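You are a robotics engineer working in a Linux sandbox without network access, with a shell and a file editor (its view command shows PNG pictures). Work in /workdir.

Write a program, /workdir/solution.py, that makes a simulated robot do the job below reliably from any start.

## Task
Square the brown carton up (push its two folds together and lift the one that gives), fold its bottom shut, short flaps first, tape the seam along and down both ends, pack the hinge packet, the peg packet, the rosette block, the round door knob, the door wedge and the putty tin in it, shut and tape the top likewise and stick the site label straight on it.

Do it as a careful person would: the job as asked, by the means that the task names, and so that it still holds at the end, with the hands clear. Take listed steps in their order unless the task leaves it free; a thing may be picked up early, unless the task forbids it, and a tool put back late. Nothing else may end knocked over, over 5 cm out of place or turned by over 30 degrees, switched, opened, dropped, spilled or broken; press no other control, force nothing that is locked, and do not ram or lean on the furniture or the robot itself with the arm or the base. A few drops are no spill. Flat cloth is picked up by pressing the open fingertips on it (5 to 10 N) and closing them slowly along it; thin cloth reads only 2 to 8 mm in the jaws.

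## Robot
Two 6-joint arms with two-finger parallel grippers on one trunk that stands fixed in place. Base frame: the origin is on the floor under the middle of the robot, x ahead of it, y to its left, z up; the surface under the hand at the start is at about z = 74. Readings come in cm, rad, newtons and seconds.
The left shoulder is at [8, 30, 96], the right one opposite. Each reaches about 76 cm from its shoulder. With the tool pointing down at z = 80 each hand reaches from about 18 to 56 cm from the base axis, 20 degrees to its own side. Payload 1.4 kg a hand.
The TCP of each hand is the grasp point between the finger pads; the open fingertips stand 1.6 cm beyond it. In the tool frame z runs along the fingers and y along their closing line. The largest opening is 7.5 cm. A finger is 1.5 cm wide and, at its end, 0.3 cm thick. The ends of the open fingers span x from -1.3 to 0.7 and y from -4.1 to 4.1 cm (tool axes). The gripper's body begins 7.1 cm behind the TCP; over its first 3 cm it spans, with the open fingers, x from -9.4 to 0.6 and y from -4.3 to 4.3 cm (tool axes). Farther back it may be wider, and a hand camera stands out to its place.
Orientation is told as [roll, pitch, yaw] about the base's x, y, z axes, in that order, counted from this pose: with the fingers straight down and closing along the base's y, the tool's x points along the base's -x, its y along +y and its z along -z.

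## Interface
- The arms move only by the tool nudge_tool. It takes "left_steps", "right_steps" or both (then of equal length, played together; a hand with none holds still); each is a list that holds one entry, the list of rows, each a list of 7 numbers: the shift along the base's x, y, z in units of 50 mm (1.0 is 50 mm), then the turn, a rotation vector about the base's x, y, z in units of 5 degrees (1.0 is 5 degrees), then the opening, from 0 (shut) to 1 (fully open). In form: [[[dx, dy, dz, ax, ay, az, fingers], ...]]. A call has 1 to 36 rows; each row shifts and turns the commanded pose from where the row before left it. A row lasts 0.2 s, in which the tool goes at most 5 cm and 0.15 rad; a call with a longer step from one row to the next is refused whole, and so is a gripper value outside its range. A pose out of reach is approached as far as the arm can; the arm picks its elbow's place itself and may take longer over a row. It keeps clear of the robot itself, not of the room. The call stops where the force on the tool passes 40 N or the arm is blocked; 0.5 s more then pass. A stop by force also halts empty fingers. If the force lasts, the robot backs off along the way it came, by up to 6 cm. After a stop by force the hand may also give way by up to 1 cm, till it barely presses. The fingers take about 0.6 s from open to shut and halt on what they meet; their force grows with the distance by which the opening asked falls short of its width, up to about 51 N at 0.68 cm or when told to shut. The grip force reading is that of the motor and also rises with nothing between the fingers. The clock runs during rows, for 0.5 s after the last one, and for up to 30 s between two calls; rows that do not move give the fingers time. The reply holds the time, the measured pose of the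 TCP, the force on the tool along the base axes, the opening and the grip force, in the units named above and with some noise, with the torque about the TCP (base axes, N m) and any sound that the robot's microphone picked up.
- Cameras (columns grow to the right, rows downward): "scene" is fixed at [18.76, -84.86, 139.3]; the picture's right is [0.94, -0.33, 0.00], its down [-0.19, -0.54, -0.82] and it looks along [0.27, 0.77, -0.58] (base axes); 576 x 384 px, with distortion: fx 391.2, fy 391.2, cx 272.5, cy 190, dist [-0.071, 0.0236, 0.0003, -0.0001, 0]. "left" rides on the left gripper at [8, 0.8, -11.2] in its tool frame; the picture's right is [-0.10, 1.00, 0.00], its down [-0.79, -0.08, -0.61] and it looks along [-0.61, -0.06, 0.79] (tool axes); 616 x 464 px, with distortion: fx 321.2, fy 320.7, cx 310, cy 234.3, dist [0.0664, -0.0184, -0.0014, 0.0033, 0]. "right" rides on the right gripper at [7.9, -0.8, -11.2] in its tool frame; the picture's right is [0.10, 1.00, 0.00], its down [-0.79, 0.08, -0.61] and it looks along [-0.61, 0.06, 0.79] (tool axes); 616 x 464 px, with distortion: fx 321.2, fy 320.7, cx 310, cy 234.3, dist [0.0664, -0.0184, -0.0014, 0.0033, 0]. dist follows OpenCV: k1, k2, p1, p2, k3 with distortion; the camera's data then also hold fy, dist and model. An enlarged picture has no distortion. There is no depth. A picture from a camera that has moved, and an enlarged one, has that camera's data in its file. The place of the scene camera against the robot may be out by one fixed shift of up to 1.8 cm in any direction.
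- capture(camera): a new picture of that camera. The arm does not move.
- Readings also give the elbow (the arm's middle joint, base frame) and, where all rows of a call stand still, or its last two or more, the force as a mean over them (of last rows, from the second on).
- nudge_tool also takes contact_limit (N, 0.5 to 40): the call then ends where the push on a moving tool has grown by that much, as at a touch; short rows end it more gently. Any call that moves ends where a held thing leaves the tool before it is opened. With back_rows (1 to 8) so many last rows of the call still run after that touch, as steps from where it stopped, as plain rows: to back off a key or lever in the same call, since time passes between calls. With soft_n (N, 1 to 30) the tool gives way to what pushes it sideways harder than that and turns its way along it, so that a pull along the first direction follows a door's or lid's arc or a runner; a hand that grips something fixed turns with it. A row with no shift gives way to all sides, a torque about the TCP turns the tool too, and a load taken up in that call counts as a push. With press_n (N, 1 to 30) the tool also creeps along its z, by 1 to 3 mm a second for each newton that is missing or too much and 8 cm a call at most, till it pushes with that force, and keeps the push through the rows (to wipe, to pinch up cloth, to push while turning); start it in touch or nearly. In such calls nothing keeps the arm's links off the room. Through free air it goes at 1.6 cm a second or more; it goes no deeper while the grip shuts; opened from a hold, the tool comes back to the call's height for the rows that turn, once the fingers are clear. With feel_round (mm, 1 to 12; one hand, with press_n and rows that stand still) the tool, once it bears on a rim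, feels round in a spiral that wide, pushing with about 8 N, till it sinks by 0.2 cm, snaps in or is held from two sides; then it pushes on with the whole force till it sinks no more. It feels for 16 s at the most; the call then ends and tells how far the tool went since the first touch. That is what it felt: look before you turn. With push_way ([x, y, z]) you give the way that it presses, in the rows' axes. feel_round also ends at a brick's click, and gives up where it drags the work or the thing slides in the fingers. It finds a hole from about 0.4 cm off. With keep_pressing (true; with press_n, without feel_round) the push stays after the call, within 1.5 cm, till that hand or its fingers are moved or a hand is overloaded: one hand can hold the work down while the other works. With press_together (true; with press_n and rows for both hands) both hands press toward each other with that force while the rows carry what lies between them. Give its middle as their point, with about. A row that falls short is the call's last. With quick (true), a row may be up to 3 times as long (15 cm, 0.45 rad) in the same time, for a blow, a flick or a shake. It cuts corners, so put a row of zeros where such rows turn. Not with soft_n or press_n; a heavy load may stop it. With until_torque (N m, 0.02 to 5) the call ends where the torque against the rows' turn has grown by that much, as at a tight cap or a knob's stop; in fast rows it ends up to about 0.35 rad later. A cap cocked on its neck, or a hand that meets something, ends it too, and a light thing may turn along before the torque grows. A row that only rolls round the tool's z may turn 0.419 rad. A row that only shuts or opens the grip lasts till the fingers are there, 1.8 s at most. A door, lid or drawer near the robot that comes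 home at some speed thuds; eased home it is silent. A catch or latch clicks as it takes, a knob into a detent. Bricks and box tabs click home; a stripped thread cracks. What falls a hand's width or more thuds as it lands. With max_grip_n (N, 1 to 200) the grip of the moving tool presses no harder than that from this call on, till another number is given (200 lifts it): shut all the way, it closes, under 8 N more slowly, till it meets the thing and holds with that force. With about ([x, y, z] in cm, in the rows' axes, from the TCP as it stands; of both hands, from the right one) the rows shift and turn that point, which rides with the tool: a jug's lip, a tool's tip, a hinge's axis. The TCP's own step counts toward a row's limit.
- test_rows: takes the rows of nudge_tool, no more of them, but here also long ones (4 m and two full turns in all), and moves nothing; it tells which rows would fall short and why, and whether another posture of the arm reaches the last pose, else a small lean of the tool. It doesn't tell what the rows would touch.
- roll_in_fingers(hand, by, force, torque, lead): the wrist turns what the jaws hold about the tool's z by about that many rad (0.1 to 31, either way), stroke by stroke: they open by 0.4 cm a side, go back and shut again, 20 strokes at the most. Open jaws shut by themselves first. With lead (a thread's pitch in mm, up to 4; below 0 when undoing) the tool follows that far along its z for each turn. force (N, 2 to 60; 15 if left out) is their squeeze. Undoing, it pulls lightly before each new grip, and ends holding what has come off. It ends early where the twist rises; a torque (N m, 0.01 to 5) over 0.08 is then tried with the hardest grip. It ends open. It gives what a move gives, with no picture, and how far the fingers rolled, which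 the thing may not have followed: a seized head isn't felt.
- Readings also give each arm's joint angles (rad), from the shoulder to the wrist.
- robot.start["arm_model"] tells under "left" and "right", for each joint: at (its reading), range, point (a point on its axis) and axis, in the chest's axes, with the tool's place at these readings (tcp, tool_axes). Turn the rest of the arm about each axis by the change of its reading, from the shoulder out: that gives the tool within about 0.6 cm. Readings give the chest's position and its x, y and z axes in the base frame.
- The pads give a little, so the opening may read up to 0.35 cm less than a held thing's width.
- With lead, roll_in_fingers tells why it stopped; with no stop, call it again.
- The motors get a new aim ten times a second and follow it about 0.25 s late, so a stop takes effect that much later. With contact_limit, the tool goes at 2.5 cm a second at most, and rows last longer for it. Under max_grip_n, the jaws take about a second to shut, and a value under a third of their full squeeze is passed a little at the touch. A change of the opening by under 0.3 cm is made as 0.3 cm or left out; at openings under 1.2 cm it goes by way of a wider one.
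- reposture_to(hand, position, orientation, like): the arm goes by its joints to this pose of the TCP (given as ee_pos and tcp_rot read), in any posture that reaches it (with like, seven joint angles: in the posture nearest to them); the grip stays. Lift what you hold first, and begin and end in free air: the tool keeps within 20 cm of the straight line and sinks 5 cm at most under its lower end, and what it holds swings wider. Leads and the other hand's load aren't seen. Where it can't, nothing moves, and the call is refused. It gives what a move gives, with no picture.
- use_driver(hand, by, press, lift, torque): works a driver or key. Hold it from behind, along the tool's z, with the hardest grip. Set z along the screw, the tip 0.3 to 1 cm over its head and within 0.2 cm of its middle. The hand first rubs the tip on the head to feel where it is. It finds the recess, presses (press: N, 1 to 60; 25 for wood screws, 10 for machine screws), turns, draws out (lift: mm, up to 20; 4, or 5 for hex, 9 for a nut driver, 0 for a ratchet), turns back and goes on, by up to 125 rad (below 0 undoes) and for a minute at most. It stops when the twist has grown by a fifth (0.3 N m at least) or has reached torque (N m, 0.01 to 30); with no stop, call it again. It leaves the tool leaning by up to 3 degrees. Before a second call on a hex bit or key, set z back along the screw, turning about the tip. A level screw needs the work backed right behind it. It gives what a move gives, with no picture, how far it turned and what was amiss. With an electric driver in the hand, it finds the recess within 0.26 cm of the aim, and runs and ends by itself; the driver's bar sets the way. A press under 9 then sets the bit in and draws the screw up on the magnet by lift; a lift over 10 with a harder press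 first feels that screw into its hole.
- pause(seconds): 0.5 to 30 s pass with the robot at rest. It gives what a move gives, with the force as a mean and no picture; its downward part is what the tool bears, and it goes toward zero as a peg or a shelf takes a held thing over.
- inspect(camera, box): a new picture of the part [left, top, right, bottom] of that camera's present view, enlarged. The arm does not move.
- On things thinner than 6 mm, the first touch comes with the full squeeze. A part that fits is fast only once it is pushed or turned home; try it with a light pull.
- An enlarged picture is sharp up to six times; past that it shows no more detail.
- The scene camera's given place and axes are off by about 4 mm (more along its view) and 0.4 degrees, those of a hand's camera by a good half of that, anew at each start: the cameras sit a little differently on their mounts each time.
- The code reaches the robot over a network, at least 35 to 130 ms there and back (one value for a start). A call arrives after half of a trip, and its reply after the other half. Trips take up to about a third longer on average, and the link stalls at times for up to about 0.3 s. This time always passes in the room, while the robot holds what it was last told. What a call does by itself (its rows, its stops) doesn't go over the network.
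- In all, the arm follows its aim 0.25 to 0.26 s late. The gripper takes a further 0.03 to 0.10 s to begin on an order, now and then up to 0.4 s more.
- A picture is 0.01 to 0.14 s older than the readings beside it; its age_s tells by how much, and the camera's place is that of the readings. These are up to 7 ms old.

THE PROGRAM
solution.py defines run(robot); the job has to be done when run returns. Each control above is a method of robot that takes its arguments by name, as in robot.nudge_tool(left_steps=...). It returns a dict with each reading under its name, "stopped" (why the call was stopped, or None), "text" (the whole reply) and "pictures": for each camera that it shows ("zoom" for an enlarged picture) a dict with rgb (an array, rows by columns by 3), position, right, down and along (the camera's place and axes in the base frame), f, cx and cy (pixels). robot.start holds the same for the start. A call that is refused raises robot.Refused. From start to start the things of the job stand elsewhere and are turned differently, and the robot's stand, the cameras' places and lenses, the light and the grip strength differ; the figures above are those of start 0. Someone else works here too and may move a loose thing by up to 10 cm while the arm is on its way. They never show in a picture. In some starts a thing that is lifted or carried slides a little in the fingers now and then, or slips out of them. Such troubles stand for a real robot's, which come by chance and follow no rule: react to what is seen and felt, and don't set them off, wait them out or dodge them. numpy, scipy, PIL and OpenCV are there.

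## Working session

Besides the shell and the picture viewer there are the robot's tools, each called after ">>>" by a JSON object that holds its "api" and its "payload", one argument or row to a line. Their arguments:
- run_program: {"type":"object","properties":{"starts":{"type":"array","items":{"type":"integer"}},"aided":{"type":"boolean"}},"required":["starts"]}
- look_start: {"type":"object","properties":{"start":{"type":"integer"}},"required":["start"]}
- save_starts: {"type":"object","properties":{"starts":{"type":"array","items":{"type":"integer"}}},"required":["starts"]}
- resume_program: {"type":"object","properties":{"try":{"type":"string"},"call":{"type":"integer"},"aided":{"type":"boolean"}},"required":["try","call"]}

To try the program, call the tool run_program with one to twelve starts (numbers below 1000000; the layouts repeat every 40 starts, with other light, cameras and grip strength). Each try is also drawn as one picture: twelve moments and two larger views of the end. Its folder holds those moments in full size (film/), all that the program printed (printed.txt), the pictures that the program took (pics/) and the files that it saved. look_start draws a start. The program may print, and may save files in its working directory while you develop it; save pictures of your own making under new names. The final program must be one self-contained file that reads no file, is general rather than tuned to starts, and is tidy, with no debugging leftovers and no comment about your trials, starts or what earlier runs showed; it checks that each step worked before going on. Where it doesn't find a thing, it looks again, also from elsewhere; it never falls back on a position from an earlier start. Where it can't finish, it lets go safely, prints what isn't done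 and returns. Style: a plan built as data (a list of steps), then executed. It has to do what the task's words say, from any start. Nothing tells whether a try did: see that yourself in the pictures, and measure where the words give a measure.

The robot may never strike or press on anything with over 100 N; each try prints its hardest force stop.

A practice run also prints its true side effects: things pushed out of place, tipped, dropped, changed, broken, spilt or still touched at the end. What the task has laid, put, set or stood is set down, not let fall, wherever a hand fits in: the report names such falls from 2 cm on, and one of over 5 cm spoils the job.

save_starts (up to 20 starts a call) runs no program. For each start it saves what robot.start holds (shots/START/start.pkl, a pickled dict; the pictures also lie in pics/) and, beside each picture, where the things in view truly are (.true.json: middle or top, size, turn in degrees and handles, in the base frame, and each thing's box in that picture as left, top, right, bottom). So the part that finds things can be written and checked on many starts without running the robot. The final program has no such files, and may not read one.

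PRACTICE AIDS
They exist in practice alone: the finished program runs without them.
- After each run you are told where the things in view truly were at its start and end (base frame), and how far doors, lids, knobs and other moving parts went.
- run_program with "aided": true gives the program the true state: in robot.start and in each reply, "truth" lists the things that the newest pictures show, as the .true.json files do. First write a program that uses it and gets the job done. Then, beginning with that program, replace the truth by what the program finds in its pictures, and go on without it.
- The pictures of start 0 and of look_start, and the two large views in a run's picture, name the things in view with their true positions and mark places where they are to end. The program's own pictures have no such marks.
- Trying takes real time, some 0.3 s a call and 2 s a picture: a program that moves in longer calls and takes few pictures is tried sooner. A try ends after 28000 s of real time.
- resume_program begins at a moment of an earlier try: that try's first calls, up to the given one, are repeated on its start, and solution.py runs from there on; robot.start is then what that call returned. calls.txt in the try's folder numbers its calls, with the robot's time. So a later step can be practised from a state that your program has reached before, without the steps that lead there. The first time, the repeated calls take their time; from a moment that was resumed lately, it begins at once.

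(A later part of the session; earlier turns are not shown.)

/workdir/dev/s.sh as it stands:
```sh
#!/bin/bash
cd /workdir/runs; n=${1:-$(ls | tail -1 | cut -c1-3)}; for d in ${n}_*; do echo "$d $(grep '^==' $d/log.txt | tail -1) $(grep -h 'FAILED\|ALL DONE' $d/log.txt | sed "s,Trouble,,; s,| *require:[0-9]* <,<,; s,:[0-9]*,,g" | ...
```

>>> {"api": "run_program", "payload": {
  "starts": [0,2,7,8,9,13,17],
  "aided": true
}}

```text
start 0: the program crashed; ended at 1197 s after 585 calls; force stops 0; side effects: none; picture: runs/094_start0/film.png
truly, at the start (base frame, cm): brown carton middle [43.5, 4.0, 74.2], turned -90.0 degrees; hinge packet middle [35.1, 28.1, 75.4], turned -179.0 degrees; brown carton inside top [39.0, 4.0, 82.8], turned -90.0 degrees; peg packet middle [32.9, 41.0, 75.7], turned -21.0 degrees; rosette block middle [62.6, 12.4, 75.2], turned -23.0 degrees; round door knob middle [46.6, 30.4, 75.9], turned 103.0 degrees; door wedge middle [59.4, 23.2, 75.5], turned -88.0 degrees; putty tin middle [63.4, 35.5, 75.7], turned -34.0 degrees; site label middle [42.0, -50.0, 81.5], turned -90.0 degrees; brown carton back bottom flap middle [34.1, -13.0, 75.2], turned to 0.0 degrees (shut 90.0, open 0.0); brown carton front bottom flap middle [34.1, 4.0, 74.2], turned to 0.0 degrees (shut 90.0, open 0.0); brown carton left bottom flap middle [34.5, 7.5, 74.9], turned to 0.0 degrees (shut 90.0, open 0.0); brown carton right bottom flap middle [34.5, -16.5, 74.5], turned to -0.0 degrees (shut 90.0, open 0.0); brown carton back wall middle [43.5, -13.0, 75.2], turned to 178.0 degrees (shut 90.0, open 0.0); brown carton left wall middle [43.5, 7.5, 74.9], turned to 2.0 degrees (shut 90.0, open 0.0); brown carton right wall middle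 [43.5, -16.5, 74.5], turned to 2.0 degrees (shut 90.0, open 0.0)
truly, at the end (base frame, cm): brown carton middle [51.9, -5.1, 79.2], turned -89.0 degrees; site label middle [39.2, -5.5, 84.5], turned 3.0 degrees; label feeder middle [44.6, -50.0, 77.7], turned -90.0 degrees; blue tape gun middle [45.4, -35.7, 76.9], turned 6.0 degrees; brown carton right wall middle [43.5, -17.7, 79.2], turned to 88.8 degrees (shut 90.0, open 0.0); brown carton right top flap middle [43.3, -13.4, 83.8], turned to 91.9 degrees (shut 90.0, open 0.0); brown carton back top flap middle [38.9, -5.8, 84.3], turned to 90.2 degrees (shut 90.0, open 0.0); brown carton back wall middle [34.5, -5.9, 79.2], turned to 91.3 degrees (shut 90.0, open 0.0); brown carton left wall middle [43.0, 6.7, 79.2], turned to 88.7 degrees (shut 90.0, open 0.0); brown carton left top flap middle [43.1, 2.4, 83.9], turned to 90.0 degrees (shut 90.0, open 0.0); brown carton front top flap middle [47.6, -5.2, 84.3], turned to 90.0 degrees (shut 90.0, open 0.0)
truly, parts that move: brown carton back bottom flap turns from 90 (shut) to 0 (open) degrees: 0 at the start, -2.2 to 90.4 on the way, 90 at the end; brown carton front bottom flap turns from 90 (shut) to 0 (open) degrees: 0 at the start, -0.9 to 90.4 on the way, 90 at the end; brown carton left bottom flap turns from 90 (shut) to 0 (open) degrees: 0 at the start, -1.5 to 164.1 on the way, 89.7 at the end; brown carton right bottom flap turns from 90 (shut) to 0 (open) degrees: -0 at the start, -0.1 to 163.4 on the way, 89.7 at the end; brown carton back wall turns from 90 (shut) to 0 (open) degrees: 178 at the start, 45 to 178 on the way, 91.3 at the end; brown carton left wall turns from 90 (shut) to 0 (open) degrees: 2 at the start, 2 to 131.3 on the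 way, 88.7 at the end; brown carton right wall turns from 90 (shut) to 0 (open) degrees: 2 at the start, 2 to 135 on the way, 88.8 at the end; brown carton back top flap turns from 90 (shut) to 0 (open) degrees: 0 at the start, -1 to 90.3 on the way, 90.2 at the end
Traceback (most recent call last):
  File "solution.py", line 2510, in run
    def run(robot): dev_play(robot, PLAN)
                    ~~~~~~~~^^^^^^^^^^^^^
  File "solution.py", line 2421, in dev_play
    pickle.dump(snaps, open('state.pkl', 'wb')); pickle.dump({t: dict(at=v['at']) for t, v in snaps.items()}, open('index.pkl', 'wb'))
    ~~~~~~~~~~~^^^^^^^^^^^^^^^^^^^^^^^^^^^^^^^^
_pickle.PicklingError: Can't pickle <class '<run_path>.Label'>: import of module '<run_path>' failed

start 2: the program ran to its end; ended at 1683 s after 846 calls; force stops 0; side effects: none; picture: runs/094_start2/film.png
truly, at the start (base frame, cm): brown carton middle [53.5, 19.0, 74.2], turned -90.0 degrees; hinge packet middle [52.1, 36.5, 75.4], turned 106.0 degrees; brown carton inside top [49.0, 19.0, 82.8], turned -90.0 degrees; peg packet middle [42.1, 55.2, 75.7], turned -74.0 degrees; rosette block middle [42.2, 45.8, 75.2], turned -142.0 degrees; round door knob middle [61.7, 38.0, 75.9], turned 159.0 degrees; door wedge middle [55.3, 54.9, 75.5], turned -142.0 degrees; putty tin middle [71.7, 48.9, 75.7], turned 26.0 degrees; site label middle [52.0, -35.0, 81.5], turned -90.0 degrees; brown carton back bottom flap middle [44.1, 2.0, 75.2], turned to 0.0 degrees (shut 90.0, open 0.0); brown carton right bottom flap middle [44.5, -1.5, 74.5], turned to -0.0 degrees (shut 90.0, open 0.0); brown carton left bottom flap middle [44.5, 22.5, 74.9], turned to 0.0 degrees (shut 90.0, open 0.0); brown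 carton front bottom flap middle [44.1, 19.0, 74.2], turned to 0.0 degrees (shut 90.0, open 0.0); brown carton back wall middle [53.5, 2.0, 75.2], turned to 178.0 degrees (shut 90.0, open 0.0); brown carton left wall middle [53.5, 22.5, 74.9], turned to 2.0 degrees (shut 90.0, open 0.0); brown carton back top flap middle [62.9, 2.0, 75.2], turned to 0.0 degrees (shut 90.0, open 0.0)
truly, at the end (base frame, cm): brown carton middle [55.6, -6.1, 79.2], turned -93.0 degrees; site label middle [42.8, -11.8, 84.5], turned 1.0 degrees; brown carton left top flap middle [47.4, 2.1, 83.9], turned to 90.3 degrees (shut 90.0, open 0.0); blue tape gun middle [37.0, -49.9, 76.9], turned 25.0 degrees; brown carton left wall middle [47.5, 6.4, 79.2], turned to 88.7 degrees (shut 90.0, open 0.0); brown carton back top flap middle [42.5, -5.8, 84.3], turned to 90.3 degrees (shut 90.0, open 0.0); brown carton back wall middle [38.2, -5.5, 79.2], turned to 91.3 degrees (shut 90.0, open 0.0); brown carton front top flap middle [51.3, -5.8, 84.3], turned to 90.3 degrees (shut 90.0, open 0.0); brown carton right top flap middle [46.4, -13.7, 83.8], turned to 92.0 degrees (shut 90.0, open 0.0); label feeder middle [54.6, -35.0, 77.7], turned -90.0 degrees; brown carton right wall middle [46.3, -18.0, 79.2], turned to 88.7 degrees (shut 90.0, open 0.0)
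truly, parts that move: brown carton back bottom flap turns from 90 (shut) to 0 (open) degrees: 0 at the start, -2.9 to 90.5 on the way, 90 at the end; brown carton right bottom flap turns from 90 (shut) to 0 (open) degrees: -0 at the start, -1.5 to 165.3 on the way, 89.7 at the end; brown carton left bottom flap turns from 90 (shut) to 0 (open) degrees: 0 at the start, -0.6 to 161.7 on the way, 89.7 at the end; brown carton front bottom flap turns from 90 (shut) to 0 (open) degrees: 0 at the start, -0.9 to 90.4 on the way, 90 at the end; brown carton back wall turns from 90 (shut) to 0 (open) degrees: 178 at the start, 45 to 178 on the way, 91.3 at the end; brown carton left wall turns from 90 (shut) to 0 (open) degrees: 2 at the start, 2 to 131.1 on the way, 88.7 at the end; brown carton back top flap turns from 90 (shut) to 0 (open) degrees: 0 at the start, -1.3 to 90.4 on the way, 90.3 at the end; brown carton left top flap turns from 90 (shut) to 0 (open) degrees: 0 at the start, -1 to 140.8 on the way, 90.3 at the end
Trying again to fold the bottom shut and tape its seam: the tape is not down the end of the carton.
Trying again to fold the bottom shut and tape its seam: the tape is not along the seam.
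Trying again to tape the bottom down its other end: the tape is not along the seam.
Trying again to pack thing 5 of 6: the round door knob cannot be taken as it lies now.
Trying again to stick the label on: the left hand cannot reach [ 41.   8. 109.].
Trying again to stick the label on: the feeder is not found.

start 7: the program ran to its end; ended at 1112 s after 526 calls; force stops 0; side effects: none; picture: runs/094_start7/film.png
truly, at the start (base frame, cm): brown carton middle [38.5, 24.0, 74.2], turned -90.0 degrees; hinge packet middle [50.3, 41.2, 75.4], turned 5.0 degrees; brown carton inside top [34.0, 24.0, 82.8], turned -90.0 degrees; peg packet middle [27.4, 49.8, 75.7], turned -84.0 degrees; rosette block middle [57.2, 30.5, 75.2], turned 14.0 degrees; round door knob middle [58.5, 55.0, 75.9], turned -109.0 degrees; door wedge middle [28.2, 61.7, 75.5], turned 146.0 degrees; putty tin middle [37.0, 43.8, 75.7], turned 153.0 degrees; site label middle [37.0, -30.0, 81.5], turned -90.0 degrees; brown carton back bottom flap middle [29.1, 7.0, 75.2], turned to 0.0 degrees (shut 90.0, open 0.0); brown carton back wall middle [38.5, 7.0, 75.2], turned to 178.0 degrees (shut 90.0, open 0.0); brown carton left bottom flap middle [29.5, 27.5, 74.9], turned to 0.0 degrees (shut 90.0, open 0.0); blue tape gun middle [40.9, -15.3, 76.9], turned 5.0 degrees; brown carton left wall middle [38.5, 27.5, 74.9], turned to 2.0 degrees (shut 90.0, open 0.0); brown carton back top flap middle [47.9, 7.0, 75.2], turned to 0.0 degrees (shut 90.0, open 0.0); brown carton front bottom flap middle [29.1, 24.0, 74.2], turned to 0.0 degrees (shut 90.0, open 0.0)
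truly, at the end (base frame, cm): brown carton middle [35.5, 3.3, 79.2], turned 75.0 degrees; site label middle [37.0, -30.0, 81.5], turned -90.0 degrees; brown carton front top flap middle [36.6, 3.1, 88.5], turned to 14.9 degrees (shut 90.0, open 0.0); brown carton left top flap middle [41.8, -6.6, 84.2], turned to 85.8 degrees (shut 90.0, open 0.0); brown carton left wall middle [40.7, -10.7, 79.2], turned to 90.1 degrees (shut 90.0, open 0.0); brown carton right top flap middle [45.9, 8.7, 84.3], turned to 85.5 degrees (shut 90.0, open 0.0); label feeder middle [39.6, -30.0, 77.7], turned -90.0 degrees; brown carton right wall middle [47.1, 12.8, 79.2], turned to 90.1 degrees (shut 90.0, open 0.0); brown carton back top flap middle [50.0, -0.6, 87.9], turned to 33.5 degrees (shut 90.0, open 0.0); brown carton right bottom flap middle [45.9, 8.6, 74.5], turned to 89.7 degrees (shut 90.0, open 0.0); brown carton front bottom flap middle [39.7, 2.2, 74.2], turned to 90.0 degrees (shut 90.0, open 0.0); brown carton back wall middle [52.3, -1.3, 79.2], turned to 89.9 degrees (shut 90.0, open 0.0); blue tape gun middle [57.0, -35.6, 76.9], turned 52.0 degrees
truly, parts that move: brown carton back bottom flap turns from 90 (shut) to 0 (open) degrees: 0 at the start, -2.3 to 90.5 on the way, 90 at the end; brown carton back wall turns from 90 (shut) to 0 (open) degrees: 178 at the start, 45 to 178 on the way, 89.9 at the end; brown carton left bottom flap turns from 90 (shut) to 0 (open) degrees: 0 at the start, -1 to 162.2 on the way, 89.7 at the end; brown carton left wall turns from 90 (shut) to 0 (open) degrees: 2 at the start, 2 to 131 on the way, 90.1 at the end; brown carton back top flap turns from 90 (shut) to 0 (open) degrees: 0 at the start, -1.1 to 63.1 on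 the way, 33.5 at the end; brown carton front bottom flap turns from 90 (shut) to 0 (open) degrees: 0 at the start, -1.2 to 90.4 on the way, 90 at the end; brown carton left top flap turns from 90 (shut) to 0 (open) degrees: 0 at the start, 0 to 140.7 on the way, 85.8 at the end; brown carton front top flap turns from 90 (shut) to 0 (open) degrees: 0 at the start, -0.4 to 30.4 on the way, 14.9 at the end
Trying again to fold the bottom shut and tape its seam: the tape is not down the end of the carton.
Trying again to pack thing 6 of 6: the round door knob cannot be taken as it lies now.
Trying again to fold the top shut and tape its seam: a move was stopped.
Trying again to fold the top shut and tape its seam: the left hand cannot reach [52. 15. 97.].

start 8: the program ran to its end; ended at 965 s after 474 calls; force stops 0; side effects: site carton back top is still touched; picture: runs/094_start8/film.png
truly, at the start (base frame, cm): brown carton middle [41.5, 6.6, 74.2], turned -67.0 degrees; hinge packet middle [42.3, 50.1, 75.4], turned 174.0 degrees; brown carton inside top [37.3, 4.8, 82.8], turned -67.0 degrees; peg packet middle [66.0, 43.5, 75.7], turned 177.0 degrees; rosette block middle [69.8, 20.3, 75.2], turned -83.0 degrees; round door knob middle [39.8, 28.2, 75.9], turned -7.0 degrees; door wedge middle [56.5, 23.7, 75.5], turned 175.0 degrees; putty tin middle [52.8, 35.6, 75.7], turned 32.0 degrees; site label middle [47.9, -48.6, 81.5], turned -82.0 degrees; brown carton front bottom flap middle [32.8, 2.9, 74.2], turned to 0.0 degrees (shut 90.0, open 0.0); brown carton left bottom flap middle [31.8, 6.3, 74.9], turned to 0.0 degrees (shut 90.0, open 0.0); brown carton back bottom flap middle [39.4, -12.7, 75.2], turned to 0.0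 degrees (shut 90.0, open 0.0); brown carton left wall middle [40.1, 9.8, 74.9], turned to 2.0 degrees (shut 90.0, open 0.0); brown carton left top flap middle [48.4, 13.3, 74.9], turned to 0.0 degrees (shut 90.0, open 0.0); brown carton back wall middle [48.0, -9.1, 75.2], turned to 178.0 degrees (shut 90.0, open 0.0); brown carton front top flap middle [50.1, 10.2, 74.2], turned to 0.0 degrees (shut 90.0, open 0.0)
truly, at the end (base frame, cm): brown carton middle [32.4, -3.9, 79.2], turned 84.0 degrees; round door knob middle [44.2, -5.7, 79.8], turned -102.0 degrees; site label middle [47.9, -48.6, 81.5], turned -82.0 degrees; brown carton left top flap middle [40.1, -12.5, 84.1], turned to 88.1 degrees (shut 90.0, open 0.0); brown carton back top flap middle [47.0, -5.2, 87.7], turned to 38.0 degrees (shut 90.0, open 0.0); brown carton right top flap middle [41.9, 3.1, 83.8], turned to 91.2 degrees (shut 90.0, open 0.0); brown carton left wall middle [39.7, -16.8, 79.2], turned to 89.1 degrees (shut 90.0, open 0.0); brown carton front top flap middle [35.8, -4.3, 86.9], turned to 53.2 degrees (shut 90.0, open 0.0); brown carton back wall middle [49.7, -5.5, 79.2], turned to 90.9 degrees (shut 90.0, open 0.0); brown carton right wall middle [42.3, 7.4, 79.2], turned to 89.1 degrees (shut 90.0, open 0.0); label feeder middle [50.4, -48.3, 77.7], turned -82.0 degrees; carton leaflet middle [86.5, -2.3, 87.3], turned -94.0 degrees
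truly, parts that move: brown carton front bottom flap turns from 90 (shut) to 0 (open) degrees: 0 at the start, -0.1 to 90.7 on the way, 90 at the end; brown carton left bottom flap turns from 90 (shut) to 0 (open) degrees: 0 at the start, 0 to 163.5 on the way, 89.7 at the end; brown carton back bottom flap turns from 90 (shut) to 0 (open) degrees: 0 at the start, -2.2 to 90.6 on the way, 90 at the end; brown carton left wall turns from 90 (shut) to 0 (open) degrees: 2 at the start, 2 to 130.8 on the way, 89.1 at the end; brown carton left top flap turns from 90 (shut) to 0 (open) degrees: 0 at the start, 0 to 140.7 on the way, 88.1 at the end; brown carton back wall turns from 90 (shut) to 0 (open) degrees: 178 at the start, 45 to 178 on the way, 90.9 at the end; brown carton front top flap turns from 90 (shut) to 0 (open) degrees: 0 at the start, -0.2 to 90.3 on the way, 53.2 at the end; brown carton back top flap turns from 90 (shut) to 0 (open) degrees: 0 at the start, -1.1 to 90.3 on the way, 38 at the end
Trying again to fold the top shut and tape its seam: a move was stopped.
Trying again to fold the top shut and tape its seam: a flap is not in the fingers.

start 9: the program ran to its end; ended at 366 s after 183 calls; force stops 0; side effects: site carton back bottom is still touched; picture: runs/094_start9/film.png
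truly, at the start (base frame, cm): brown carton middle [49.5, 22.0, 74.2], turned -88.0 degrees; hinge packet middle [40.8, 40.5, 75.4], turned -28.0 degrees; brown carton inside top [45.1, 21.8, 82.8], turned -88.0 degrees; peg packet middle [73.4, 47.2, 75.7], turned -77.0 degrees; rosette block middle [53.8, 51.0, 75.2], turned -68.0 degrees; round door knob middle [45.4, 58.0, 75.9], turned 170.0 degrees; door wedge middle [65.3, 38.6, 75.5], turned -10.0 degrees; putty tin middle [64.9, 55.9, 75.7], turned -59.0 degrees; site label middle [63.0, -31.9, 81.5], turned -97.0 degrees; brown carton back bottom flap middle [40.8, 4.7, 75.2], turned to 0.0 degrees (shut 90.0, open 0.0); brown carton right bottom flap middle [41.3, 1.2, 74.5], turned to -0.0 degrees (shut 90.0, open 0.0); brown carton left bottom flap middle [40.4, 25.2, 74.9], turned to 0.0 degrees (shut 90.0, open 0.0); brown carton back wall middle [50.2, 5.0, 75.2], turned to 178.0 degrees (shut 90.0, open 0.0); brown carton front bottom flap middle [40.2, 21.6, 74.2], turned to 0.0 degrees (shut 90.0, open 0.0); brown carton left wall middle [49.4, 25.5, 74.9], turned to 2.0 degrees (shut 90.0, open 0.0); brown carton back top flap middle [59.6, 5.4, 75.2], turned to 0.0 degrees (shut 90.0, open 0.0)
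truly, at the end (base frame, cm): brown carton middle [38.0, -4.3, 87.7], turned -90.0 degrees; hinge packet middle [40.8, 40.5, 75.4], turned -28.0 degrees; brown carton inside top [46.7, -4.3, 92.2], turned -90.0 degrees; peg packet middle [73.4, 47.2, 75.7], turned -77.0 degrees; rosette block middle [53.8, 51.0, 75.2], turned -68.0 degrees; round door knob middle [45.4, 58.0, 75.9], turned 170.0 degrees; door wedge middle [65.3, 38.6, 75.5], turned -10.0 degrees; putty tin middle [64.9, 55.9, 75.7], turned -59.0 degrees; site label middle [63.0, -31.9, 81.5], turned -97.0 degrees; brown carton right bottom flap middle [46.9, -12.6, 91.8], turned to 96.6 degrees (shut 90.0, open 0.0); brown carton back bottom flap middle [52.7, -5.0, 96.1], turned to 38.9 degrees (shut 90.0, open 0.0); brown carton right wall middle [46.7, -16.8, 87.6], turned to 87.7 degrees (shut 90.0, open 0.0); brown carton left bottom flap middle [46.5, 3.2, 92.0], turned to 95.3 degrees (shut 90.0, open 0.0); brown carton front bottom flap middle [41.5, -4.4, 95.4], turned to 53.2 degrees (shut 90.0, open 0.0); brown carton back wall middle [55.4, -5.0, 87.7], turned to 92.3 degrees (shut 90.0, open 0.0); brown carton left wall middle [46.7, 7.5, 87.8], turned to 87.7 degrees (shut 90.0, open 0.0)
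truly, parts that move: brown carton back bottom flap turns from 90 (shut) to 0 (open) degrees: 0 at the start, -3.6 to 90.4 on the way, 38.9 at the end; brown carton right bottom flap turns from 90 (shut) to 0 (open) degrees: -0 at the start, -1.4 to 165.7 on the way, 96.6 at the end; brown carton left bottom flap turns from 90 (shut) to 0 (open) degrees: 0 at the start, 0 to 163.3 on the way, 95.3 at the end; brown carton back wall turns from 90 (shut) to 0 (open) degrees: 178 at the start, 45 to 178 on the way, 92.3 at the end; brown carton front bottom flap turns from 90 (shut) to 0 (open) degrees: 0 at the start, -1 to 90.4 on the way, 53.2 at the end; brown carton left wall turns from 90 (shut) to 0 (open) degrees: 2 at the start, 2 to 130 on the way, 87.7 at the end; brown carton back top flap turns from 90 (shut) to 0 (open) degrees: 0 at the start, 0 to 0.1 on the way, 0.1 at the end; brown carton left top flap turns from 90 (shut) to 0 (open) degrees: 0 at the start, 0 to 0 on the way, 0 at the end
Trying again to fold the bottom shut and tape its seam: a move was stopped.
Trying again to fold the bottom shut and tape its seam: a flap is not in the fingers.

start 13: the program ran to its end; ended at 541 s after 301 calls; force stops 0; side effects: none; picture: runs/094_start13/film.png
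truly, at the start (base frame, cm): brown carton middle [44.3, 0.5, 74.2], turned -94.0 degrees; hinge packet middle [38.2, 23.7, 75.4], turned 88.0 degrees; brown carton inside top [39.9, 0.8, 82.8], turned -94.0 degrees; peg packet middle [32.0, 35.9, 75.7], turned -117.0 degrees; rosette block middle [61.7, 35.1, 75.2], turned -103.0 degrees; round door knob middle [48.3, 24.1, 75.9], turned 92.0 degrees; door wedge middle [44.4, 33.5, 75.5], turned -152.0 degrees; putty tin middle [59.0, 22.7, 75.7], turned -179.0 degrees; site label middle [44.7, -53.1, 81.5], turned -111.0 degrees; brown carton back bottom flap middle [33.9, -15.9, 75.2], turned to 0.0 degrees (shut 90.0, open 0.0); brown carton front bottom flap middle [35.0, 1.1, 74.2], turned to 0.0 degrees (shut 90.0, open 0.0); brown carton right bottom flap middle [34.1, -19.4, 74.5], turned to -0.0 degrees (shut 90.0, open 0.0); brown carton back wall middle [43.3, -16.5, 75.2], turned to 178.0 degrees (shut 90.0, open 0.0); brown carton left bottom flap middle [35.6, 4.6, 74.9], turned to 0.0 degrees (shut 90.0, open 0.0); brown carton right wall middle [43.0, -20.0, 74.5], turned to 2.0 degrees (shut 90.0, open 0.0); brown carton left wall middle [44.6, 4.0, 74.9], turned to 2.0 degrees (shut 90.0, open 0.0)
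truly, at the end (base frame, cm): brown carton middle [44.3, 0.5, 74.2], turned -94.0 degrees; hinge packet middle [38.2, 23.7, 75.4], turned 88.0 degrees; peg packet middle [32.0, 35.9, 75.7], turned -117.0 degrees; rosette block middle [61.7, 35.1, 75.2], turned -103.0 degrees; round door knob middle [48.3, 24.1, 75.9], turned 92.0 degrees; door wedge middle [44.4, 33.5, 75.5], turned -152.0 degrees; putty tin middle [59.0, 22.7, 75.7], turned -179.0 degrees; site label middle [44.7, -53.1, 81.5], turned -111.0 degrees; label feeder middle [47.2, -54.0, 77.7], turned -111.0 degrees; brown carton right bottom flap middle [34.1, -19.4, 74.5], turned to -0.0 degrees (shut 90.0, open 0.0); brown carton back bottom flap middle [33.9, -15.9, 75.2], turned to 0.0 degrees (shut 90.0, open 0.0); brown carton right wall middle [43.0, -20.0, 74.5], turned to 2.0 degrees (shut 90.0, open 0.0); blue tape gun middle [53.1, -37.3, 76.9], turned 4.0 degrees; brown carton back wall middle [43.3, -16.5, 75.2], turned to 178.0 degrees (shut 90.0, open 0.0); brown carton right top flap middle [52.0, -20.5, 74.5], turned to -0.0 degrees (shut 90.0, open 0.0); brown carton back top flap middle [52.6, -17.0, 75.2], turned to 0.0 degrees (shut 90.0, open 0.0)
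truly, parts that move: brown carton back bottom flap turns from 90 (shut) to 0 (open) degrees: 0 at the start, 0 to 0 on the way, 0 at the end; brown carton front bottom flap turns from 90 (shut) to 0 (open) degrees: 0 at the start, 0 to 0 on the way, 0 at the end; brown carton right bottom flap turns from 90 (shut) to 0 (open) degrees: -0 at the start, -0 to -0 on the way, -0 at the end; brown carton back wall turns from 90 (shut) to 0 (open) degrees: 178 at the start, 178 to 178 on the way, 178 at the end; brown carton left bottom flap turns from 90 (shut) to 0 (open) degrees: 0 at the start, 0 to 0 on the way, 0 at the end; brown carton right wall turns from 90 (shut) to 0 (open) degrees: 2 at the start, 2 to 2 on the way, 2 at the end; brown carton left wall turns from 90 (shut) to 0 (open) degrees: 2 at the start, 2 to 2 on the way, 2 at the end; brown carton right top flap turns from 90 (shut) to 0 (open) degrees: -0 at the start, -0 to -0 on the way, -0 at the end
Trying again to find the things: the feeder is not found.
Trying again to find the things: the feeder is not found.

start 17: the program crashed; ended at 1308 s after 634 calls; force stops 0; side effects: none; picture: runs/094_start17/film.png
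truly, at the start (base frame, cm): brown carton middle [36.7, 9.1, 74.2], turned -63.0 degrees; hinge packet middle [36.5, 28.3, 75.4], turned -95.0 degrees; brown carton inside top [32.7, 7.0, 82.8], turned -63.0 degrees; peg packet middle [28.6, 39.9, 75.7], turned 96.0 degrees; rosette block middle [36.7, 47.2, 75.2], turned 48.0 degrees; round door knob middle [62.1, 17.8, 75.9], turned 61.0 degrees; door wedge middle [56.4, 28.1, 75.5], turned -165.0 degrees; putty tin middle [56.9, 39.3, 75.7], turned 82.0 degrees; site label middle [33.2, -46.9, 81.5], turned -122.0 degrees; label feeder middle [35.4, -48.3, 77.7], turned -122.0 degrees; blue tape gun middle [49.2, -27.8, 76.9], turned 1.0 degrees; brown carton left top flap middle [43.1, 16.3, 74.9], turned to 0.0 degrees (shut 90.0, open 0.0); brown carton left wall middle [35.1, 12.2, 74.9], turned to 2.0 degrees (shut 90.0, open 0.0); brown carton right bottom flap middle [38.0, -13.3, 74.5], turned to -0.0 degrees (shut 90.0, open 0.0); brown carton left bottom flap middle [27.1, 8.1, 74.9], turned to 0.0 degrees (shut 90.0, open 0.0); brown carton front top flap middle [45.1, 13.3, 74.2], turned to 0.0 degrees (shut 90.0, open 0.0)
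truly, at the end (base frame, cm): brown carton middle [51.0, -4.1, 79.2], turned -89.0 degrees; site label middle [38.3, -4.0, 84.5], turned 2.0 degrees; label feeder middle [35.4, -48.3, 77.7], turned -122.0 degrees; brown carton right wall middle [42.5, -16.5, 79.2], turned to 88.8 degrees (shut 90.0, open 0.0); brown carton right top flap middle [42.4, -12.2, 83.7], turned to 93.5 degrees (shut 90.0, open 0.0); blue tape gun middle [50.4, -27.8, 76.9], turned -1.0 degrees; brown carton back top flap middle [38.0, -4.6, 84.3], turned to 90.2 degrees (shut 90.0, open 0.0); brown carton back wall middle [33.7, -4.6, 79.2], turned to 91.2 degrees (shut 90.0, open 0.0); brown carton left wall middle [42.2, 7.8, 79.2], turned to 88.8 degrees (shut 90.0, open 0.0); brown carton front top flap middle [46.7, -4.1, 84.3], turned to 90.1 degrees (shut 90.0, open 0.0); brown carton left top flap middle [42.4, 3.5, 83.9], turned to 89.9 degrees (shut 90.0, open 0.0)
truly, parts that move: brown carton left top flap turns from 90 (shut) to 0 (open) degrees: 0 at the start, 0 to 140.7 on the way, 89.9 at the end; brown carton left wall turns from 90 (shut) to 0 (open) degrees: 2 at the start, 2 to 131 on the way, 88.8 at the end; brown carton right bottom flap turns from 90 (shut) to 0 (open) degrees: -0 at the start, -0.8 to 163.6 on the way, 89.7 at the end; brown carton left bottom flap turns from 90 (shut) to 0 (open) degrees: 0 at the start, 0 to 164.8 on the way, 89.7 at the end; brown carton front top flap turns from 90 (shut) to 0 (open) degrees: 0 at the start, -0.4 to 90.4 on the way, 90.1 at the end; brown carton back bottom flap turns from 90 (shut) to 0 (open) degrees: 0 at the start, -2.1 to 90.4 on the way, 90 at the end; brown carton back wall turns from 90 (shut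) to 0 (open) degrees: 178 at the start, 45 to 178 on the way, 91.2 at the end; brown carton back top flap turns from 90 (shut) to 0 (open) degrees: 0 at the start, -1.1 to 90.4 on the way, 90.2 at the end
Trying again to fold the top shut and tape its seam: the long flaps are not shut.
Traceback (most recent call last):
  File "solution.py", line 2510, in run
    def run(robot): dev_play(robot, PLAN)
                    ~~~~~~~~^^^^^^^^^^^^^
  File "solution.py", line 2421, in dev_play
    pickle.dump(snaps, open('state.pkl', 'wb')); pickle.dump({t: dict(at=v['at']) for t, v in snaps.items()}, open('index.pkl', 'wb'))
    ~~~~~~~~~~~^^^^^^^^^^^^^^^^^^^^^^^^^^^^^^^^
_pickle.PicklingError: Can't pickle <class '<run_path>.Label'>: import of module '<run_path>' failed
```

```bash
cd /workdir; sed -i 's/cut -c1-200/sed "s,Trouble,,; s,| *require:[0-9]* <,<,; s,:[0-9]*,,g" | cut -c1-150/; s/FAILED\\|RETRY/FAILED\\|ALL DONE/' dev/s.sh; dev/s.sh
```

```text
094_start0 == 57 let_go t=1196.6 call=585 cpu=0 ALL DONE
094_start13 == -1 recover t=381.9 call=215 cpu=2 FAILED in 1 take_stock t=194 call=118 ('the feeder is not found')  < take_stock
FAILED in 1 take_stock t=360 call=209 ('the feeder is not found')  < take_stock
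FAILED in 1 take_stock t=526 call=300 ('the feeder is not found')  < take_stock
094_start17 == 57 let_go t=1307.5 call=634 cpu=0 FAILED in 35 fold_long_flaps t=886 call=414 ('the long flaps are not shut')  < fold_long_flaps
ALL DONE
094_start2 == -1 recover t=1586.7 call=790 cpu=1 FAILED in 16 check_strip t=345 call=167 Doubt('the tape is not down the end of the carton')  < check_strip
FAILED in 16 check_strip t=448 call=217 Doubt('the tape is not along the seam')  < check_strip
FAILED in 16 check_strip t=555 call=268 Doubt('the tape is not along the seam')  < check_strip
FAILED in 25 check_strip t=680 call=326 Doubt('the tape is not along the seam')  < check_strip
FAILED in 32 pack_one t=989 call=476 ('the round door knob cannot be taken as it lies now')  < plan < approach < take < put_in < pack_one
FAILED in 53 lay_label t=1467 call=723 ('the left hand cannot reach [ 41.   8. 109.]')  < solve < solve < move < travel < sight_label < lay_label
FAILED in 52 take_label t=1569 call=784 ('the feeder is not found')  | search < find < take_label
FAILED in 52 take_label t=1678 call=845 ('the feeder is not found')  | search < find < take_label
094_start7 == -1 recover t=1109.7 call=523 cpu=2 FAILED in 16 check_strip t=399 call=196 Doubt('the tape is not down the end of the carton')  < check_strip
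FAILED in 33 pack_one t=948 call=449 ('the round door knob cannot be taken as it lies now')  < plan < approach < take < set_by < bring_nearer < pack_o
FAILED in 35 fold_long_flaps t=1077 call=507 ('a move was stopped')  < move < fold_long_flaps
FAILED in 35 fold_long_flaps t=1097 call=515 ('the left hand cannot reach [52. 15. 97.]')  < solve < solve < move < travel < fold_long_flaps
FAILED in 35 fold_long_flaps t=1110 call=523 ('the left hand cannot reach [54. 17. 97.]')  < solve < solve < move < travel < fold_long_flaps
094_start8 == -1 recover t=955.3 call=467 cpu=2 FAILED in 39 lay_tape t=896 call=439 ('a move was stopped')  < move < go < roll < start_tape < lay_tape
FAILED in 35 fold_long_flaps t=939 call=459 ('a flap is not in the fingers')  < pinch < fold_long_flaps
FAILED in 35 fold_long_flaps t=964 call=473 ('a flap is not in the fingers')  < pinch < fold_long_flaps
094_start9 == -1 recover t=355.6 call=176 cpu=2 FAILED in 13 lay_tape t=299 call=148 ('a move was stopped')  < move < go < roll < start_tape < lay_tape
FAILED in 9 fold_long_flaps t=338 call=168 ('a flap is not in the fingers')  < pinch < fold_long_flaps
FAILED in 9 fold_long_flaps t=366 call=182 ('a flap is not in the fingers')  < pinch < fold_long_flaps
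```

```bash
cd /workdir && ls src dev && wc -l src/*.py && ls runs | tail -12 && dev/s.sh 094
```

```text
dev:
aid.py
b.sh
ba.py
bb.py
bc.py
c.sh
c1.py
cal_test.py
col.py
d.sh
dry.py
dv.py
e1.py
e10.py
e11.py
e12.py
e13.py
e14.py
e2.py
e3.py
e4.py
e5.py
e6.py
e7.py
e8.py
e9.py
ed.py
geo.py
l.sh
last.sh
lay.py
lays.py
lib.py
mk.sh
off.py
p.sh
r.py
s.sh
s1.py
s2.py
s3.py
s3_old.py
sq.py
sq2.py
t.sh
t1.py
tn.py
truth.py
v.sh
x1.py
x2.py
x3.py
x4.py
x5.py

src:
a_base.py
b_calib.py
c_room.py
d_fit.py
d_see.py
e_carton.py
f_turn.py
g_tape.py
h_pack.py
i_label.py
y_mend.py
z_plan.py
   359 src/a_base.py
   208 src/b_calib.py
   275 src/c_room.py
   140 src/d_fit.py
   197 src/d_see.py
   308 src/e_carton.py
    72 src/f_turn.py
   273 src/g_tape.py
   213 src/h_pack.py
   142 src/i_label.py
    44 src/y_mend.py
    94 src/z_plan.py
  2325 total
093_start3
093_start4
093_start5
093_start7
093_start9
094_start0
094_start13
094_start17
094_start2
094_start7
094_start8
094_start9
094_start0 == 57 let_go t=1196.6 call=585 cpu=0 ALL DONE
094_start13 == -1 recover t=381.9 call=215 cpu=2 FAILED in 1 take_stock t=194 call=118 ('the feeder is not found')  < take_stock
FAILED in 1 take_stock t=360 call=209 ('the feeder is not found')  < take_stock
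FAILED in 1 take_stock t=526 call=300 ('the feeder is not found')  < take_stock
094_start17 == 57 let_go t=1307.5 call=634 cpu=0 FAILED in 35 fold_long_flaps t=886 call=414 ('the long flaps are not shut')  < fold_long_flaps
ALL DONE
094_start2 == -1 recover t=1586.7 call=790 cpu=1 FAILED in 16 check_strip t=345 call=167 Doubt('the tape is not down the end of the carton')  < check_strip
FAILED in 16 check_strip t=448 call=217 Doubt('the tape is not along the seam')  < check_strip
FAILED in 16 check_strip t=555 call=268 Doubt('the tape is not along the seam')  < check_strip
FAILED in 25 check_strip t=680 call=326 Doubt('the tape is not along the seam')  < check_strip
FAILED in 32 pack_one t=989 call=476 ('the round door knob cannot be taken as it lies now')  < plan < approach < take < put_in < pack_one
FAILED in 53 lay_label t=1467 call=723 ('the left hand cannot reach [ 41.   8. 109.]')  < solve < solve < move < travel < sight_label < lay_label
FAILED in 52 take_label t=1569 call=784 ('the feeder is not found')  | search < find < take_label
FAILED in 52 take_label t=1678 call=845 ('the feeder is not found')  | search < find < take_label
094_start7 == -1 recover t=1109.7 call=523 cpu=2 FAILED in 16 check_strip t=399 call=196 Doubt('the tape is not down the end of the carton')  < check_strip
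FAILED in 33 pack_one t=948 call=449 ('the round door knob cannot be taken as it lies now')  < plan < approach < take < set_by < bring_nearer < pack_o
FAILED in 35 fold_long_flaps t=1077 call=507 ('a move was stopped')  < move < fold_long_flaps
FAILED in 35 fold_long_flaps t=1097 call=515 ('the left hand cannot reach [52. 15. 97.]')  < solve < solve < move < travel < fold_long_flaps
FAILED in 35 fold_long_flaps t=1110 call=523 ('the left hand cannot reach [54. 17. 97.]')  < solve < solve < move < travel < fold_long_flaps
094_start8 == -1 recover t=955.3 call=467 cpu=2 FAILED in 39 lay_tape t=896 call=439 ('a move was stopped')  < move < go < roll < start_tape < lay_tape
FAILED in 35 fold_long_flaps t=939 call=459 ('a flap is not in the fingers')  < pinch < fold_long_flaps
FAILED in 35 fold_long_flaps t=964 call=473 ('a flap is not in the fingers')  < pinch < fold_long_flaps
094_start9 == -1 recover t=355.6 call=176 cpu=2 FAILED in 13 lay_tape t=299 call=148 ('a move was stopped')  < move < go < roll < start_tape < lay_tape
FAILED in 9 fold_long_flaps t=338 call=168 ('a flap is not in the fingers')  < pinch < fold_long_flaps
FAILED in 9 fold_long_flaps t=366 call=182 ('a flap is not in the fingers')  < pinch < fold_long_flaps
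```

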